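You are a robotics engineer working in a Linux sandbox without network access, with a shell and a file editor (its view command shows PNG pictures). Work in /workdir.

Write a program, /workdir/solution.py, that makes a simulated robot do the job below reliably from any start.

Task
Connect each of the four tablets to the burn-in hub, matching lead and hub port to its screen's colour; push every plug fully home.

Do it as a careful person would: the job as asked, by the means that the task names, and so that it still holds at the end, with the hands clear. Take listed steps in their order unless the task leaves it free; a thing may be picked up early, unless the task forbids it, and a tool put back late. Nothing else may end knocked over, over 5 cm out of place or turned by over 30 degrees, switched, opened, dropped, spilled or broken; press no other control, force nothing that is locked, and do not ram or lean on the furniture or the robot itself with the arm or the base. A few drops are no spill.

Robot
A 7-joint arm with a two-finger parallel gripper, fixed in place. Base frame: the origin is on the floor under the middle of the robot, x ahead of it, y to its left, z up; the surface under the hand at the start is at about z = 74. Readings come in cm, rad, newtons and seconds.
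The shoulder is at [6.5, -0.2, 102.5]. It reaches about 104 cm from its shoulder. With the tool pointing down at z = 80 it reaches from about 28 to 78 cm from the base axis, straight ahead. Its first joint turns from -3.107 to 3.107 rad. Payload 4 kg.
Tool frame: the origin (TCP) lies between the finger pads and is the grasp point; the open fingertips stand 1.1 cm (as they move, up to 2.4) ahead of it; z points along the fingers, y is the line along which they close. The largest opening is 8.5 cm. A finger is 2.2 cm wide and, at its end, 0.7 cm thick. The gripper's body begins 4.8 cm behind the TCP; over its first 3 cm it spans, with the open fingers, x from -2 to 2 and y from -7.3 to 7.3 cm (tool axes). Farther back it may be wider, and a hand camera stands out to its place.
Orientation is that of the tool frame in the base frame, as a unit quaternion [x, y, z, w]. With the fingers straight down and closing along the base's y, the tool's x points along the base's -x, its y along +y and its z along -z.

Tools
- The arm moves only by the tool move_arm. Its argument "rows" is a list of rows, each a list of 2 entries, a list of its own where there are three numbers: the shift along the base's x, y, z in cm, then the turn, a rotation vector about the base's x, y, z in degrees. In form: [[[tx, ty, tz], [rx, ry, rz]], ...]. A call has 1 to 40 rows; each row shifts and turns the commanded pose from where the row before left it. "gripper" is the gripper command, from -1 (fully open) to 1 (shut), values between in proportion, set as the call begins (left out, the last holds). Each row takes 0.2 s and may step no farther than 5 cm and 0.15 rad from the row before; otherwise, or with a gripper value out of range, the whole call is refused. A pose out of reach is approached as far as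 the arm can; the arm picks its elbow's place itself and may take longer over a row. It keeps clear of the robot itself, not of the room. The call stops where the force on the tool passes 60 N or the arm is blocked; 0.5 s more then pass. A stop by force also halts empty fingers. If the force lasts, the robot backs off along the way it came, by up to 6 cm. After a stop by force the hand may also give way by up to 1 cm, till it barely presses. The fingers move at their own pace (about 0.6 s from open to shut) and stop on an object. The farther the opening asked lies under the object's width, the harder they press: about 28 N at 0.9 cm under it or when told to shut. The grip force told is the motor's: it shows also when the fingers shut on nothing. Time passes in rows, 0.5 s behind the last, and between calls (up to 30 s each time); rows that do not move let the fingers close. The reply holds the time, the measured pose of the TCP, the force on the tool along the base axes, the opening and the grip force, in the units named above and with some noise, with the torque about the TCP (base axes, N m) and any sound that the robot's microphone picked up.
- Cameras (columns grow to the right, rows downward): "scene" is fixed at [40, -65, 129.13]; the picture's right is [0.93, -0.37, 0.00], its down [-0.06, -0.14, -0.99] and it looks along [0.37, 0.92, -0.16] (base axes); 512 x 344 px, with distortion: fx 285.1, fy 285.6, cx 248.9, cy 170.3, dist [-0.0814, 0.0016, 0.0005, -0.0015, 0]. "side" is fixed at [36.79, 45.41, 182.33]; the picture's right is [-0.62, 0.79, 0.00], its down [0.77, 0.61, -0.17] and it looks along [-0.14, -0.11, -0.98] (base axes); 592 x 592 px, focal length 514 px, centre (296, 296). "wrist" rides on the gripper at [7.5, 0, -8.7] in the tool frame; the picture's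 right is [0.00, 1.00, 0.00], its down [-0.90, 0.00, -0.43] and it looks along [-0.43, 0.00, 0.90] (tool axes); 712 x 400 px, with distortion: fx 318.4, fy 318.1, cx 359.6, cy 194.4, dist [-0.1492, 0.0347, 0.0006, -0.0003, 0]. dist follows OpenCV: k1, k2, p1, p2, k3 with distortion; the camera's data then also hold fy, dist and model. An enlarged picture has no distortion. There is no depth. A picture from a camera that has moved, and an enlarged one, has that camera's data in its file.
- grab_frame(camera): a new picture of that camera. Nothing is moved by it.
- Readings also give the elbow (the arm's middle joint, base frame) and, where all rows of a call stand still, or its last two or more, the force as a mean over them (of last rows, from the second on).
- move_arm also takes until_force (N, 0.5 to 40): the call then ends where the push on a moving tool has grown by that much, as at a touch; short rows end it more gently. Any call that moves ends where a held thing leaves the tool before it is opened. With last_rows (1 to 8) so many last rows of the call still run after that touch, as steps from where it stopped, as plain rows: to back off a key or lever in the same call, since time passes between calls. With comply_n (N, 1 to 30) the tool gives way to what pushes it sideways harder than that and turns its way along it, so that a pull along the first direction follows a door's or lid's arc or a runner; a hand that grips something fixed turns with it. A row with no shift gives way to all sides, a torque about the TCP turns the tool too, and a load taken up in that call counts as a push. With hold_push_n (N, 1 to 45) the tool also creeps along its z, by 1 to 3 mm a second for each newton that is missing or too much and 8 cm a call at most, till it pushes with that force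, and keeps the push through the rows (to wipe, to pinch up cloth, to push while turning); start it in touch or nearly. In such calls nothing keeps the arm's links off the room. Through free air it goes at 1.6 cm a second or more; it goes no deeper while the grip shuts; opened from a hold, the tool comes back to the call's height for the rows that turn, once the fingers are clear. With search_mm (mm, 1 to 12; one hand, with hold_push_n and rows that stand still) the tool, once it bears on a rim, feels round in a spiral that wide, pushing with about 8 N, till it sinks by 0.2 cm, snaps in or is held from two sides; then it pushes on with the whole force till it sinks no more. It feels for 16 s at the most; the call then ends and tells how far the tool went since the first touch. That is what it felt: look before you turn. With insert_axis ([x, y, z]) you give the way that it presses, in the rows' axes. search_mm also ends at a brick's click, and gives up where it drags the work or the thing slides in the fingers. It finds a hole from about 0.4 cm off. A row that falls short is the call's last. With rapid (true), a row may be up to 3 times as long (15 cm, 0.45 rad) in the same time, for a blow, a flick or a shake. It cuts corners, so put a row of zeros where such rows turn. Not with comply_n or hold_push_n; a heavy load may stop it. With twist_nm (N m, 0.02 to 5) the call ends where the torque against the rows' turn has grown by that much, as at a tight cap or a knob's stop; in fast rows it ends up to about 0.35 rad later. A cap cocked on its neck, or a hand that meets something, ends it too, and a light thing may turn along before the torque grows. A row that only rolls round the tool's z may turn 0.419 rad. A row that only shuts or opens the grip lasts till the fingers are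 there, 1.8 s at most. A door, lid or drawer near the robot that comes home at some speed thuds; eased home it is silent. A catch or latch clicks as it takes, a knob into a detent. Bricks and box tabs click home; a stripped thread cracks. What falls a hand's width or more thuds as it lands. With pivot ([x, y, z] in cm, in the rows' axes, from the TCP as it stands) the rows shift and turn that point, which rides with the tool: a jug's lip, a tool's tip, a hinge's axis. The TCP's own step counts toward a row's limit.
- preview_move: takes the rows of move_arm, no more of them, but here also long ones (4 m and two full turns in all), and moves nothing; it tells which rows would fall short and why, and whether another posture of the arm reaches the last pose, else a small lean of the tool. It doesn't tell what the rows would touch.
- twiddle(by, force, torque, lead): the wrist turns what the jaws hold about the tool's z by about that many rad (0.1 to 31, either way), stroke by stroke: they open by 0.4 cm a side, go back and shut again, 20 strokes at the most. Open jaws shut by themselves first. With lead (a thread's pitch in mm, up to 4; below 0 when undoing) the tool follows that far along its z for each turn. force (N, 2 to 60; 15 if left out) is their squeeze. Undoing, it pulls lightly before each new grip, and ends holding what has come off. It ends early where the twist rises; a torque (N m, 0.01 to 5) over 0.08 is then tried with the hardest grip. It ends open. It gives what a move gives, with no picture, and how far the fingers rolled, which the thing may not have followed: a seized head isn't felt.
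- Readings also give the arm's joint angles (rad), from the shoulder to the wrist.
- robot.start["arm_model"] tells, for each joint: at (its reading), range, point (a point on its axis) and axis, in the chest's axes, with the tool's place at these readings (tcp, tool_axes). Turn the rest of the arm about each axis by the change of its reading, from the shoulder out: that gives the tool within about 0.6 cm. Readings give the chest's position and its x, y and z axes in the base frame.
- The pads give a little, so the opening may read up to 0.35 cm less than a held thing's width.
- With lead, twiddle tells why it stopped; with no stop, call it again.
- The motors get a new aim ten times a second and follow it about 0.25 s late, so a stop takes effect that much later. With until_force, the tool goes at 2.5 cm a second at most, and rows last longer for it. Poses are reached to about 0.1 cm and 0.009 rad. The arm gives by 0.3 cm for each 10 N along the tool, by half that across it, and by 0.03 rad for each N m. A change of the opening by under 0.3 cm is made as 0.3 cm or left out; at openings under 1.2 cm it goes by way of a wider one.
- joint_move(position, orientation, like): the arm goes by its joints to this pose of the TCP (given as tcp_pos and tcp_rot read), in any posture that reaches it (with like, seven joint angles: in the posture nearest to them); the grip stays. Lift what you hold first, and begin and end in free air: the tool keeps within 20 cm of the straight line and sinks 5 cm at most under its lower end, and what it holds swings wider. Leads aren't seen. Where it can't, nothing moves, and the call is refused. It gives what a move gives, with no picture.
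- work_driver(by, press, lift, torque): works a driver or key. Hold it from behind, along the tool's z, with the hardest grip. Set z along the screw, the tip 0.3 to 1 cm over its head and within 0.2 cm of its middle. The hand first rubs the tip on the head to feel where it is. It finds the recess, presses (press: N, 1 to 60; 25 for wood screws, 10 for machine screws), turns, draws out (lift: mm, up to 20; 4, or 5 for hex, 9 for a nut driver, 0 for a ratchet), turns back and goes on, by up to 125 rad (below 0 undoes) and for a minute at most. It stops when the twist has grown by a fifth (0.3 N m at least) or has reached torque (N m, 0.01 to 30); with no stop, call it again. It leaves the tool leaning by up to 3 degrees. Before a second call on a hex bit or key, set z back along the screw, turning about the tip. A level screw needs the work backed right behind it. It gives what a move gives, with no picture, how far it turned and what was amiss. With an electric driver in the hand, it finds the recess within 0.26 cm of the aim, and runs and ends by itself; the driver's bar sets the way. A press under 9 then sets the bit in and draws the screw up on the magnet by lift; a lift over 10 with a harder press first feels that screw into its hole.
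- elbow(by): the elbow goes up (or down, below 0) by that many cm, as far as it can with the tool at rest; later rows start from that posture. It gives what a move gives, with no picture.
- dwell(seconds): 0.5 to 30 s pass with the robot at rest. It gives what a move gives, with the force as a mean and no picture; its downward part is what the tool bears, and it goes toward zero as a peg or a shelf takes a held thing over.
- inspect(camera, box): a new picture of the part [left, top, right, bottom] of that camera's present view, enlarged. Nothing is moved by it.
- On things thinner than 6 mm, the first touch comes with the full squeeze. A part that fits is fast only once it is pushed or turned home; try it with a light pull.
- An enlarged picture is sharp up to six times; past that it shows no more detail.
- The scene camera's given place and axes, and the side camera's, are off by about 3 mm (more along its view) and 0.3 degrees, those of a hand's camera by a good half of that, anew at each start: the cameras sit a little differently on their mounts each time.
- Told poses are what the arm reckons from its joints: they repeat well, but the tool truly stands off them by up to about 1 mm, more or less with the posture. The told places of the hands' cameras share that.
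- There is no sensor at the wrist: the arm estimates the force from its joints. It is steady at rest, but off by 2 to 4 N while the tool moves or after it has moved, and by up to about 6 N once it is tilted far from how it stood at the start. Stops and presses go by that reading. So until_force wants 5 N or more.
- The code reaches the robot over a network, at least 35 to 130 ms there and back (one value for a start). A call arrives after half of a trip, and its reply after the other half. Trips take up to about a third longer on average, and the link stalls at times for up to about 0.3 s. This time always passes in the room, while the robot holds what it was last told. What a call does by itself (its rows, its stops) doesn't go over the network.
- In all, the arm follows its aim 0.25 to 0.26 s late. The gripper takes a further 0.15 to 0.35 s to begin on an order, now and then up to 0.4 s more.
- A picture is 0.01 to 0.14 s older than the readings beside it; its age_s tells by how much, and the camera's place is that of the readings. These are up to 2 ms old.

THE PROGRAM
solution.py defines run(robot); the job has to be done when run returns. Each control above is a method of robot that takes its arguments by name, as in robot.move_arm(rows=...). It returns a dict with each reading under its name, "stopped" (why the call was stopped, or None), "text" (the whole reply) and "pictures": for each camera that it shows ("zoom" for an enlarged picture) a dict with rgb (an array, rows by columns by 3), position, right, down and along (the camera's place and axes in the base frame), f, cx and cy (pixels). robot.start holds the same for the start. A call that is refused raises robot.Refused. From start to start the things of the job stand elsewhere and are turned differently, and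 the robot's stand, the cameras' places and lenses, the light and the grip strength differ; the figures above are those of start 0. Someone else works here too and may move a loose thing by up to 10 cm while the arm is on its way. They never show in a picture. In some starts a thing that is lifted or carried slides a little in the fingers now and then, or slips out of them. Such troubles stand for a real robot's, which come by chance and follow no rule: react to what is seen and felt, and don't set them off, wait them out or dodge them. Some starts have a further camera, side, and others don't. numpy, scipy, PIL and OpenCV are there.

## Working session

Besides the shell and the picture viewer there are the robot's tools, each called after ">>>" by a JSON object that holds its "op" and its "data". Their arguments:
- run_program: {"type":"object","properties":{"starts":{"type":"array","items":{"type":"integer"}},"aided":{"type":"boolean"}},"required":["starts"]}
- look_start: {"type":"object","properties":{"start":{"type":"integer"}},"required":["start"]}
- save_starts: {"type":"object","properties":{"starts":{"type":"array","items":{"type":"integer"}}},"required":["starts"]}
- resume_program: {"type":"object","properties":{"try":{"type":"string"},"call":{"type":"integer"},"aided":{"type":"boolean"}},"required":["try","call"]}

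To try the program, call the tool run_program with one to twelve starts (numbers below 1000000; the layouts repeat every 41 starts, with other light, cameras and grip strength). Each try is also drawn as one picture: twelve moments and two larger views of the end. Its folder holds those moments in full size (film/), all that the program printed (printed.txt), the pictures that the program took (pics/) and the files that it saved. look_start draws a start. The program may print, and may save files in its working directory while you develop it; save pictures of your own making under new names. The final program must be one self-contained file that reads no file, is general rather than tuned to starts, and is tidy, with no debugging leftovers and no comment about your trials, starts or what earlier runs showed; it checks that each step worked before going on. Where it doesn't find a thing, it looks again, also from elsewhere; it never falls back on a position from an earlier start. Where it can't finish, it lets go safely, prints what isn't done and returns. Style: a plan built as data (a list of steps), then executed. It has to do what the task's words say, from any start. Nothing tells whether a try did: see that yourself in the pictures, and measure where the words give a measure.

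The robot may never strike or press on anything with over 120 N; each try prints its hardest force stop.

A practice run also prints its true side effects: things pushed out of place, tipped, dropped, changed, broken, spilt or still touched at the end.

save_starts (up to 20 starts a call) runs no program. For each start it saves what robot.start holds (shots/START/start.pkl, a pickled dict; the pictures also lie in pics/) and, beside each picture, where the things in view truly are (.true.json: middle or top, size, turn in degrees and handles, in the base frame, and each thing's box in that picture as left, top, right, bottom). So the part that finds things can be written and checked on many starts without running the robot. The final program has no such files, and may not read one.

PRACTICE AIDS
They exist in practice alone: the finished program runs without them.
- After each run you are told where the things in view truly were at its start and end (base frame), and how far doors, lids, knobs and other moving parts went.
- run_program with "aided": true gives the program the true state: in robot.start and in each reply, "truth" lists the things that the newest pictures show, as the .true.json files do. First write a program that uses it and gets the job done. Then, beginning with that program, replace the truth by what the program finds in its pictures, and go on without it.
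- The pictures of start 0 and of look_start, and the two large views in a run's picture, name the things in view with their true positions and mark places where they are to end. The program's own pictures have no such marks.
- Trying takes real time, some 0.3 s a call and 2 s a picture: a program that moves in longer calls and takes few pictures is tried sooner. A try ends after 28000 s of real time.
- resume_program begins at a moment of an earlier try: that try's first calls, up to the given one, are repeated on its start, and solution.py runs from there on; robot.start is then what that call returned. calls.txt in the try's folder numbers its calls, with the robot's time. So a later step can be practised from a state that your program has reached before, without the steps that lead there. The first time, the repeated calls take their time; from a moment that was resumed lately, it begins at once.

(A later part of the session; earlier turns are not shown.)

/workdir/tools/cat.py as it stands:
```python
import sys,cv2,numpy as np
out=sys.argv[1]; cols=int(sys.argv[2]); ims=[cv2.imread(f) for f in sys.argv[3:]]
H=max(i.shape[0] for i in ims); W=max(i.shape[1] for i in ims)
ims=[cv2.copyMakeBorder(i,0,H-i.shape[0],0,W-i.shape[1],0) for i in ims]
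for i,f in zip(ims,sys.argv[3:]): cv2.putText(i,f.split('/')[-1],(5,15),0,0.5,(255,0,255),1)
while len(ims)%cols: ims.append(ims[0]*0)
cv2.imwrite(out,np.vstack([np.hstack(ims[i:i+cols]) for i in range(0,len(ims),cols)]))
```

```bash
cd /workdir; sed -n 1,110p runs/010_start0/log.txt | cut -c1-230
```

```text
[  0     0] == locate 1
[  4     9] screens 0 52 ['red', 'yellow', 'green', 'blue'] ['yellow'] [ 1.173  0.11   0.093  1.637 -0.021  0.948  0.037]
[  6    10] screens 0 58 ['red', 'yellow', 'green', 'blue'] ['yellow', 'blue'] [ 1.059  0.248  0.068  1.471 -0.038  0.967  0.037]
[  8    12] screens 0.3 60 ['red', 'yellow', 'green', 'blue'] ['yellow', 'blue'] [ 1.255  0.302 -0.073  1.396  0.024  0.998 -0.005]
[ 10    15] screens -0.3 60 ['red', 'yellow', 'green', 'blue'] ['yellow', 'blue', 'green'] [ 0.834  0.304  0.187  1.389 -0.096  1.007  0.084]
[ 12    19] screens 0.6 52 ['red', 'yellow', 'green', 'blue'] ['yellow', 'blue', 'green'] [ 1.325  0.124 -0.319  1.627  0.065  0.953 -0.044]
[ 14    23] screens -0.6 52 ['red', 'yellow', 'green', 'blue'] ['yellow', 'blue', 'green'] [ 0.709  0.115  0.356  1.639 -0.073  0.942  0.079]
[ 16    25] screens 0 48 ['red', 'yellow', 'green', 'blue'] ['yellow', 'blue', 'green'] [ 1.     0.019  0.019  1.737 -0.014  0.934  0.026]
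[ 18    33] screens 1.1 52 ['red', 'yellow', 'green', 'blue'] ['yellow', 'blue', 'green'] [ 1.094  0.405 -1.457  1.62   0.621  1.082 -0.51 ]
[ 21    38] screens 0 66 ['red', 'yellow', 'green', 'blue'] ['yellow', 'blue', 'green', 'red'] [ 0.429  0.84  -1.51   1.152  1.124  1.429 -0.6  ]
[ 21    38] rough [37.879 56.091 77.1  ] 44.9528534934307 {'red': np.float64(33.31), 'yellow': np.float64(-33.59), 'green': np.float64(17.62), 'blue': np.float64(-17.34)}
[ 27    46]   port red wide [-0.009  0.207  0.027] 0.08 1.0 0.055
[ 29    49]   port red wide [-0.011  0.018  0.008] 0.2 0.85 0.058
[ 31    53]   port red wide [ 0.169 -0.002  0.013] 0.15 1.0 0.053
[ 31    53] camera [ 0.103 -0.09 ] [ 0.002 -0.    -0.011 -0.002 -0.002  0.009  0.     0.002  0.002]
[ 31    53] hub [37.812 56.142 77.116]
[ 42    70]     stopped: stopped in row 18: the force on the tool changed by as much as was asked; the commanded pose now lies on the row's line, as far along as the tool got
[ 42    70]   felt [28.76 46.31 76.4 ] [0.1 0.7 0.9] t: 70.2
tcp_pos: [28.76, 46.31, 76.4]
tcp_rot: [0.846, 0.533, 0.0, 0.0]
wrist_force: [0.1, 0.7, 0.9]
wrist_torque: [-0.1, 0.01, 0.19]
finger_gap: 1.95
finger_force: 0.0
joint angles: [1.066, 0.829, -0.073, 1.597, 0.082, 0.719, -0.054]
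elbow: [21.39, 26.91, 131.01]
joints allow a turn about the tool's z of: [3.84, -3.84]
chest position: [0.01, 0.01, 102.47]
chest axes: [[1.0, 0.0, 0.0], [0.0, 1.0, 0.0], [0.0, 0.0, 1.0]]
stopped in row 18: the force on the tool changed by as much as was asked; the commanded pose now lies on the row's line, as far along as the tool got
[ 43    72] touch 0.003963170764592405
[ 43    72] == connect the wide red plug 1
[ 51    74]   match red [('wide', False, 4.54, 1.0), ('wide', True, 3.46, 0.63), ('small', False, 3.61, 0.53), ('small', True, 2.69, 0.25)]
[ 52    74]   match red [('wide', True, 3.1, 0.9), ('small', False, 3.26, 1.0), ('small', True, 2.69, 0.59)]
[ 54    80]   match red [('wide', False, 4.32, 1.0), ('wide', True, 3.0, 0.32), ('small', False, 3.46, 0.48), ('small', True, 2.42, 0.45)]
[ 54    80] plug [34.057 43.065 74.543] out 11.9 left -6.6 head -13 edge False pitch -0.0 True 2.79019568987013
[ 57    86]   grip gap 1.59 [-0.075 -0.04   0.01 ] [ 0.4  1.6 -1.1]
[ 61    92]   held red wide [-0.004 -0.043  0.031] tip [-0.004 -0.041  0.032] [-0.092 -0.071  0.131] 1.0
[ 62    92]   port red wide [ 0.01  -0.027  0.017] 0.1 0.88 0.024
[ 63    94]   miss [ 0.017 -0.025 -0.016] [ 1.136  1.016 -0.035  1.035  0.038  1.098 -0.384]
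[ 64    95]   miss [-0.011  0.074  0.084] [ 1.134  1.018 -0.035  1.035  0.038  1.096 -0.382]
[ 66    96]   push -0.16 -0.138 -0.8 [0.778 0.211 0.5  ] [-0.138  0.006  0.001]  
[ 67    97]   push 0.04 0.064 0.2 [-0.212  0.071  2.2  ] [0.064 0.018 0.106]  
[ 68    98]   push 0.24 0.202 2.2 [-2.191  0.78   1.2  ] [0.202 0.034 0.081]  
[ 69    99]   push 0.44 0.301 4.5 [-4.455  0.216  2.7  ] [0.301 0.019 0.091]  
[ 70   100]   push 0.64 0.419 6.4 [-6.364 -0.419  3.8  ] [0.419 0.025 0.09 ]  
[ 71   100]   push 0.84 0.509 7.8 [-7.779 -0.983  4.1  ] [0.509 0.057 0.108]  
[ 72   101]   push 1.04 0.668 9.4 [-9.405 -0.77   4.2  ] [0.668 0.044 0.113]  
[ 73   102]     heard : snap
[ 73   102]   push 1.24 0.894 9.4 [-9.406 -1.194  4.2  ] [0.894 0.044 0.073] SNAP 
[ 74   103]   push 1.44 0.961 9.5 [-9.476 -0.416  3.   ] [0.961 0.038 0.068]  
[ 79   109]   port red wide [ 0.052 -0.015  0.035] -0.05 0.99 0.031
[ 80   109] CHECK red wide [0.007 0.026 0.111] 0.34 1.0
[ 80   109] == connect the small red plug 1
[ 88   112]   match red [('small', False, 3.32, 1.0), ('small', True, 2.74, 1.0)]
[ 90   117]   match red [('small', False, 3.15, 1.0), ('small', True, 2.32, 0.4)]
[ 90   117] plug [24.73  55.683 74.464] out 9.6 left 8.9 head -16 edge False pitch 0.4 True 2.4414921534376566
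[ 93   123]   grip gap 1.23 [-0.082  0.006 -0.01 ] [1.2 0.1 0.7]
[ 97   129]   held red small [ 0.021 -0.048  0.028] tip [ 0.021 -0.046  0.04 ] [-0.054 -1.062  0.132] 0.76
[ 98   129]   port red small [0.097 0.175 0.27 ] 0.1 1.0 0.025
[ 99   131]   miss [0.014 0.023 0.111] [ 1.604  1.213  0.009  0.641  0.305  1.047 -0.939]
[100   132]   miss [-0.013 -0.001 -0.046] [ 1.604  1.211  0.009  0.639  0.305  1.049 -0.937]
[102   134]   push -0.14 -0.11 -0.1 [ 0.142  0.141 -0.9  ] [-0.11  -0.038 -0.061]  
[103   134]   push 0.06 -0.046 1.4 [-1.414  0.143  0.1  ] [-0.046  0.083 -0.031]  
[104   135]   push 0.26 -0.043 4.3 [-4.313  0.216  0.7  ] [-0.043  0.078 -0.017]  
[105   136]   push 0.46 -0.049 7.6 [-7.567 -0.912  1.6  ] [-0.049  0.083 -0.022]  
[106   137]   push 0.66 -0.048 11.5 [-11.458  -2.959   2.   ] [-0.048  0.103 -0.038]  
[107   138]   push 0.86 -0.043 13.5 [-13.509  -3.31    2.6  ] [-0.043  0.152 -0.061]  
[108   138]   push 1.06 0.009 15.5 [-15.489  -3.025   2.9  ] [ 0.009  0.134 -0.234]  
[109   139]   push 1.26 0.107 18.2 [-18.247  -3.518   2.2  ] [ 0.107  0.149 -0.372]  
[110   140]   push 1.46 0.133 19.7 [-19.733  -4.294   1.8  ] [ 0.133  0.144 -0.434]  
[111   141]   push 1.66 0.234 20.9 [-20.863  -3.869   0.9  ] [ 0.234  0.127 -0.518]  
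[112   142]   push 1.86 0.4 20.3 [-20.297  -3.162  -0.2  ] [ 0.4    0.14  -0.635]  
[113   142]   push 2.06 0.424 23.2 [-23.198  -5.068   0.9  ] [ 0.424  0.15  -0.648]  
[114   143]   push 2.26 0.579 23.2 [-23.198  -4.503   0.5  ] [ 0.579  0.15  -0.658]  
[115   144]   push 2.46 0.916 22.3 [-22.277  -3.584   0.5  ] [ 0.916  0.136 -0.712]  
[116   145]   push 2.66 1.001 25.0 [-25.036  -4.784   1.1  ] [ 1.001  0.15  -0.712]  
[117   145]   push 2.86 1.004 28.2 [-28.22   -6.407   2.4  ] [ 1.004  0.168 -0.725]  
[118   146]   push 3.06 0.996 30.3 [-30.271  -6.759   2.8  ] [ 0.996  0.159 -0.734]  
[119   147]   push 3.26 0.996 31.7 [-31.684  -6.05    3.1  ] [ 0.996  0.163 -0.732]  
[120   148]   push 3.46 0.996 32.8 [-32.815  -5.059   3.4  ] [ 0.996  0.159 -0.738]  
[121   149]   push 3.66 1.004 33.6 [-33.592  -4.422   4.1  ] [ 1.004  0.178 -0.782]  
[126   156]   port red small [0.143 0.175 0.341] 0.1 1.0 0.035
[127   156] CHECK red small [0.004 0.042 0.002] -0.37 0.02
[127   156] TROUBLE the plug is not in its port
[128   157] == connect the wide green plug 1
[136   160]   match green [('wide', False, 4.98, 0.96), ('wide', True, 4.64, 0.68), ('small', False, 4.08, 0.31), ('small', True, 3.66, 0.48)]
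[137   160]   match green [('small', False, 3.98, 0.64), ('small', True, 4.12, 0.64)]
[139   167]   match green [('wide', False, 4.36, 1.0), ('wide', True, 2.93, 0.47), ('small', False, 3.43, 0.48), ('small', True, 2.42, 0.45)]
[139   167] plug [14.722 62.681 74.623] out 11.7 left 20.9 head -8 edge False pitch -0.0 True 2.7851282912872346
[142   173]   grip gap 1.59 [ 0.005 -0.024  0.02 ] [0.1 0.1 0. ]
[146   179]   held green wide [-0.009 -0.059  0.019] tip [-0.009 -0.058  0.023] [-0.19  -0.261  0.065] 1.0
[147   179]   port green wide [ 0.036 -0.017  0.029] 0.07 0.89 0.016
[148   181]   miss [-0.075 -0.026  0.053] [ 0.965  0.974 -0.155  1.148  0.147  1.03  -0.344]
[149   182]   miss [ 0.017  0.01  -0.087] [ 0.963  0.969 -0.155  1.154  0.147  1.028 -0.344]
[151   184]   push -0.17 -0.174 -0.1 [ 0.071  0.212 -0.3  ] [-0.174  0.087 -0.07 ]  
[152   185]   push 0.03 0.051 0.1 [-0.142 -0.848  1.2  ] [ 0.051  0.04  -0.003]  
[153   185]   push 0.23 0.215 2.1 [-2.122 -0.565  1.5  ] [0.215 0.051 0.02 ]  
[154   186]   push 0.43 0.328 4.6 [-4.597 -1.342  3.   ] [0.328 0.023 0.02 ]  
[155   187]   push 0.63 0.409 6.7 [-6.718 -2.189  3.3  ] [0.409 0.011 0.005]  
[156   188]   push 0.83 0.51 8.8 [-8.84 -2.33  4.6 ] [0.51  0.001 0.009]  
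[157   189]   push 1.03 0.668 9.0 [-8.981 -1.198  4.9  ] [0.668 0.01  0.004]  
[158   189]     heard : snap
[158   189]   push 1.23 0.888 9.6 [-9.617 -1.269  5.4  ] [0.888 0.031 0.004] SNAP 
[159   190]   push 1.43 0.992 11.5 [-11.527  -1.763   6.4  ] [0.992 0.02  0.013]  
[164   196]   port green wide [0.059 0.002 0.007] 0.13 1.0 0.027
[165   196] CHECK green wide [0.018 0.027 0.053] -0.04 0.99
[165   196] == connect the small green plug 1
[173   199]   match green [('small', False, 3.69, 0.63), ('small', True, 3.35, 0.31)]
[175   205]   match green [('small', False, 3.06, 1.0), ('small', True, 2.26, 0.4)]
```

```bash
cd /workdir && grep -hE "CHECK|held|port |SNAP|TROUBLE|touch|camera|rough|hub " runs/010_start*/log.txt | cut -c1-170; ls runs/010_start0 | tr '\n' ' '
```

```text
[ 21    38] rough [37.879 56.091 77.1  ] 44.9528534934307 {'red': np.float64(33.31), 'yellow': np.float64(-33.59), 'green': np.float64(17.62), 'blue': np.float64(-17.34)}
[ 27    46]   port red wide [-0.009  0.207  0.027] 0.08 1.0 0.055
[ 29    49]   port red wide [-0.011  0.018  0.008] 0.2 0.85 0.058
[ 31    53]   port red wide [ 0.169 -0.002  0.013] 0.15 1.0 0.053
[ 31    53] camera [ 0.103 -0.09 ] [ 0.002 -0.    -0.011 -0.002 -0.002  0.009  0.     0.002  0.002]
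[ 31    53] hub [37.812 56.142 77.116]
[ 43    72] touch 0.003963170764592405
[ 61    92]   held red wide [-0.004 -0.043  0.031] tip [-0.004 -0.041  0.032] [-0.092 -0.071  0.131] 1.0
[ 62    92]   port red wide [ 0.01  -0.027  0.017] 0.1 0.88 0.024
[ 73   102]   push 1.24 0.894 9.4 [-9.406 -1.194  4.2  ] [0.894 0.044 0.073] SNAP 
[ 79   109]   port red wide [ 0.052 -0.015  0.035] -0.05 0.99 0.031
[ 80   109] CHECK red wide [0.007 0.026 0.111] 0.34 1.0
[ 97   129]   held red small [ 0.021 -0.048  0.028] tip [ 0.021 -0.046  0.04 ] [-0.054 -1.062  0.132] 0.76
[ 98   129]   port red small [0.097 0.175 0.27 ] 0.1 1.0 0.025
[126   156]   port red small [0.143 0.175 0.341] 0.1 1.0 0.035
[127   156] CHECK red small [0.004 0.042 0.002] -0.37 0.02
[127   156] TROUBLE the plug is not in its port
[146   179]   held green wide [-0.009 -0.059  0.019] tip [-0.009 -0.058  0.023] [-0.19  -0.261  0.065] 1.0
[147   179]   port green wide [ 0.036 -0.017  0.029] 0.07 0.89 0.016
[158   189]   push 1.23 0.888 9.6 [-9.617 -1.269  5.4  ] [0.888 0.031 0.004] SNAP 
[164   196]   port green wide [0.059 0.002 0.007] 0.13 1.0 0.027
[165   196] CHECK green wide [0.018 0.027 0.053] -0.04 0.99
[182   216]   held green small [ 0.028 -0.017 -0.003] tip [ 0.028 -0.013 -0.011] [0.028 0.62  0.324] 1.0
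[183   216]   port green small [ 0.175 -0.115  0.26 ] 0.03 1.0 0.023
[193   226]   push 1.0 0.465 8.4 [-8.414 -3.043  0.2  ] [ 0.465  0.036 -0.155] SNAP 
[199   232]   port green small [ 0.205 -0.161  0.297] 0.18 1.0 0.038
[200   232] CHECK green small [-0.156  0.016 -0.08 ] 0.02 1.0
[218   255]   held blue wide [ 0.021 -0.053  0.096] tip [ 0.021 -0.051  0.103] [ 0.089 -0.481  0.154] 1.0
[219   255]   port blue wide [ 0.024 -0.02   0.025] 0.12 0.85 0.021
[231   266]   push 1.45 0.932 8.7 [-8.701 -2.605  7.2  ] [0.932 0.004 0.046] SNAP 
[237   272]   port blue wide [ 0.065 -0.     0.001] 0.1 1.0 0.027
[238   272] CHECK blue wide [0.006 0.026 0.064] 0.32 0.96
[255   293]   held blue small [-0.017 -0.031  0.022] tip [-0.017 -0.033  0.011] [ 0.199  0.911 -0.108] 1.0
[256   293]   port blue small [ 0.248 -0.144  0.232] 0.12 0.75 0.026
[266   303]   push 0.98 0.496 9.1 [-9.122 -0.059  1.3  ] [ 0.496  0.03  -0.185] SNAP 
[272   310]   port blue small [ 0.253 -0.146  0.32 ] 0.06 1.0 0.038
[273   310] CHECK blue small [-0.153  0.019 -0.13 ] 0.03 1.0
[284   319] TROUBLE there is no room for the fingers
[303   342]   held yellow small [ 0.014 -0.025  0.001] tip [ 0.014 -0.023 -0.01 ] [-0.091  0.954  0.155] 1.0
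[304   342]   port yellow small [0.282 0.113 0.209] 0.15 0.64 0.029
[319   356]   held yellow small [-0.162 -0.001  0.181] tip [-0.163 -0.001  0.145] [-0.246  3.185 -0.021] 1.0
[320   356]   port yellow small [0.298 0.126 0.223] 0.15 0.67 0.029
[333   369]   push 1.69 0.468 20.4 [-20.431   2.37    2.5  ] [ 0.468 -0.027 -0.329] SNAP 
[339   376]   port yellow small [0.237 0.143 0.297] 0.04 1.0 0.038
[340   376] CHECK yellow small [-0.241 -0.009 -0.2  ] -0.24 0.97
[357   397]   held red small [-0.008 -0.025  0.072] tip [-0.008 -0.023  0.088] [-0.087 -1.363  0.17 ] 0.88
[358   397]   port red small [0.121 0.172 0.273] 0.1 1.0 0.025
[366   405]   push 1.06 0.479 8.8 [-8.84  -1.477  2.8  ] [ 0.479  0.105 -0.083] SNAP 
[372   411]   port red small [0.137 0.149 0.334] 0.21 1.0 0.035
[373   411] CHECK red small [-0.169  0.007 -0.128] 2.05 1.0
[383   420] TROUBLE there is no room for the fingers
[ 14    25] rough [61.58  12.918 77.1  ] 0.056222995833013475 {'red': np.float64(33.46), 'yellow': np.float64(-33.44), 'green': np.float64(17.43), 'blue': np.float64(-17.
[ 20    33]   port red wide [ 0.037 -0.068 -0.158] -0.14 1.0 0.053
[ 22    36]   port red wide [-0.03   0.033 -0.189] 0.02 0.88 0.055
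[ 24    40]   port red wide [-0.115 -0.026 -0.162] 0.01 1.0 0.053
[ 24    40] camera [-0.019  0.078] [-0.     0.005 -0.012  0.005 -0.005  0.019 -0.005  0.    -0.008]
[ 24    40] hub [61.512 12.943 76.93 ]
[ 34    52] touch 0.1999533339015045
[ 45    61] TROUBLE there is no room for the fingers
[ 64    82]   held red small [ 0.016 -0.007 -0.007] tip [ 0.016 -0.008 -0.02 ] [-0.162  1.131 -0.047] 1.0
[ 65    82]   port red small [0.284 0.04  0.196] -0.21 1.0 0.024
[ 75    92]   push 1.07 0.502 11.6 [-11.589  -4.031   0.   ] [ 0.502  0.021 -0.16 ] SNAP 
[ 81    98]   port red small [ 0.286 -0.014  0.253] -0.06 1.0 0.039
[ 82    98] CHECK red small [-0.163  0.022 -0.067] -0.1 1.0
[100   120]   held green wide [ 0.071 -0.013  0.015] tip [ 0.07  -0.018 -0.023] [ 0.107  2.38  -0.283] 1.0
[101   120]   port green wide [ 0.011  0.013 -0.004] -0.11 0.94 0.016
[113   130]   push 1.39 0.915 7.9 [-7.899 -0.907  1.3  ] [0.915 0.005 0.048] SNAP 
[119   137]   port green wide [ 0.022 -0.007  0.001] -0.13 1.0 0.028
[120   137] CHECK green wide [ 0.011 -0.01   0.105] 0.02 0.96
[130   145] TROUBLE there is no room for the fingers
[149   169]   held blue wide [ 0.021 -0.02   0.025] tip [ 0.021 -0.017  0.028] [-0.232 -0.222  0.22 ] 1.0
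[150   169]   port blue wide [ 0.054 -0.001 -0.005] -0.1 0.86 0.022
[161   179]   push 1.31 0.834 9.7 [-9.699 -0.708  2.   ] [0.834 0.026 0.012] SNAP 
[167   185]   port blue wide [ 0.05  -0.017 -0.017] -0.14 1.0 0.028
[168   185] CHECK blue wide [0.012 0.019 0.063] 0.18 1.0
[185   206]   held blue small [ 0.029 -0.047  0.019] tip [ 0.029 -0.05   0.007] [-0.093  1.023 -0.276] 1.0
[186   206]   port blue small [ 0.221 -0.047  0.191] -0.11 0.71 0.028
[195   214]   push 0.85 0.392 8.7 [-8.7   -0.208 -1.7  ] [ 0.392 -0.019 -0.112] SNAP 
[201   220]   port blue small [ 0.233 -0.036  0.246] -0.16 1.0 0.039
[202   220] CHECK blue small [-0.163  0.025 -0.075] -0.28 1.0
[213   230] TROUBLE there is no room for the fingers
[232   251]   held yellow small [ 0.012 -0.038  0.041] tip [ 0.012 -0.039  0.032] [-0.119  0.825 -0.089] 1.0
[233   251]   port yellow small [ 0.194 -0.052  0.189] -0.1 0.65 0.029
[241   259]   push 1.04 0.528 10.0 [-10.      0.092   2.1  ] [ 0.528 -0.024 -0.135] SNAP 
[247   265]   port yellow small [ 0.205 -0.086  0.245] -0.14 1.0 0.039
[248   265] CHECK yellow small [-0.159 -0.011 -0.097] -0.07 1.0
[265   284]   held red wide [0.078 0.018 0.053] tip [0.078 0.016 0.057] [ 0.089 -0.275 -0.172] 1.0
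[266   284]   port red wide [0.085 0.033 0.009] -0.18 0.79 0.026
[278   295]   push 1.42 0.96 9.4 [-9.396 -1.621  6.3  ] [0.96  0.022 0.014] SNAP 
[284   302]   port red wide [ 0.052 -0.021  0.014] -0.09 1.0 0.031
[285   302] CHECK red wide [0.021 0.028 0.049] -0.05 0.91
[297   314] TROUBLE there is no room for the fingers
[308   323] TROUBLE there is no room for the fingers
blocked_284.png blocked_383.png calls.txt chart_040.png chart_050.png chart_087.png chart_135.png chart_172.png chart_207.png chart_245.png chart_280.png chart_292.png chart_347.png chart_380.png film film.png held_061.pkl held_097.pkl held_146.pkl held_182.pkl held_218.pkl held_255.pkl held_303.pkl held_319.pkl held_357.pkl log.txt pics printed.txt solution.py 
```

```bash
cd /workdir && python tools/cat.py tmp/a.png 2 runs/010_start0/blocked* runs/010_start13/blocked*[0-9].png && python tools/cat.py tmp/b.png 2 runs/010_start0/chart_{050,135,207,380}.png $(ls runs/010_start13/chart* | sed -n '2p;5p;8p;12p') && python -c "
import cv2
for f in 'ab':
    i=cv2.imread(f'tmp/{f}.png'); s=1400/i.shape[1]; cv2.imwrite(f'tmp/{f}.png',cv2.resize(i,None,fx=s*(0.8 if f=='a' else 1),fy=s*(0.8 if f=='a' else 1),interpolation=cv2.INTER_AREA))"
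```

```text
(no output)
```

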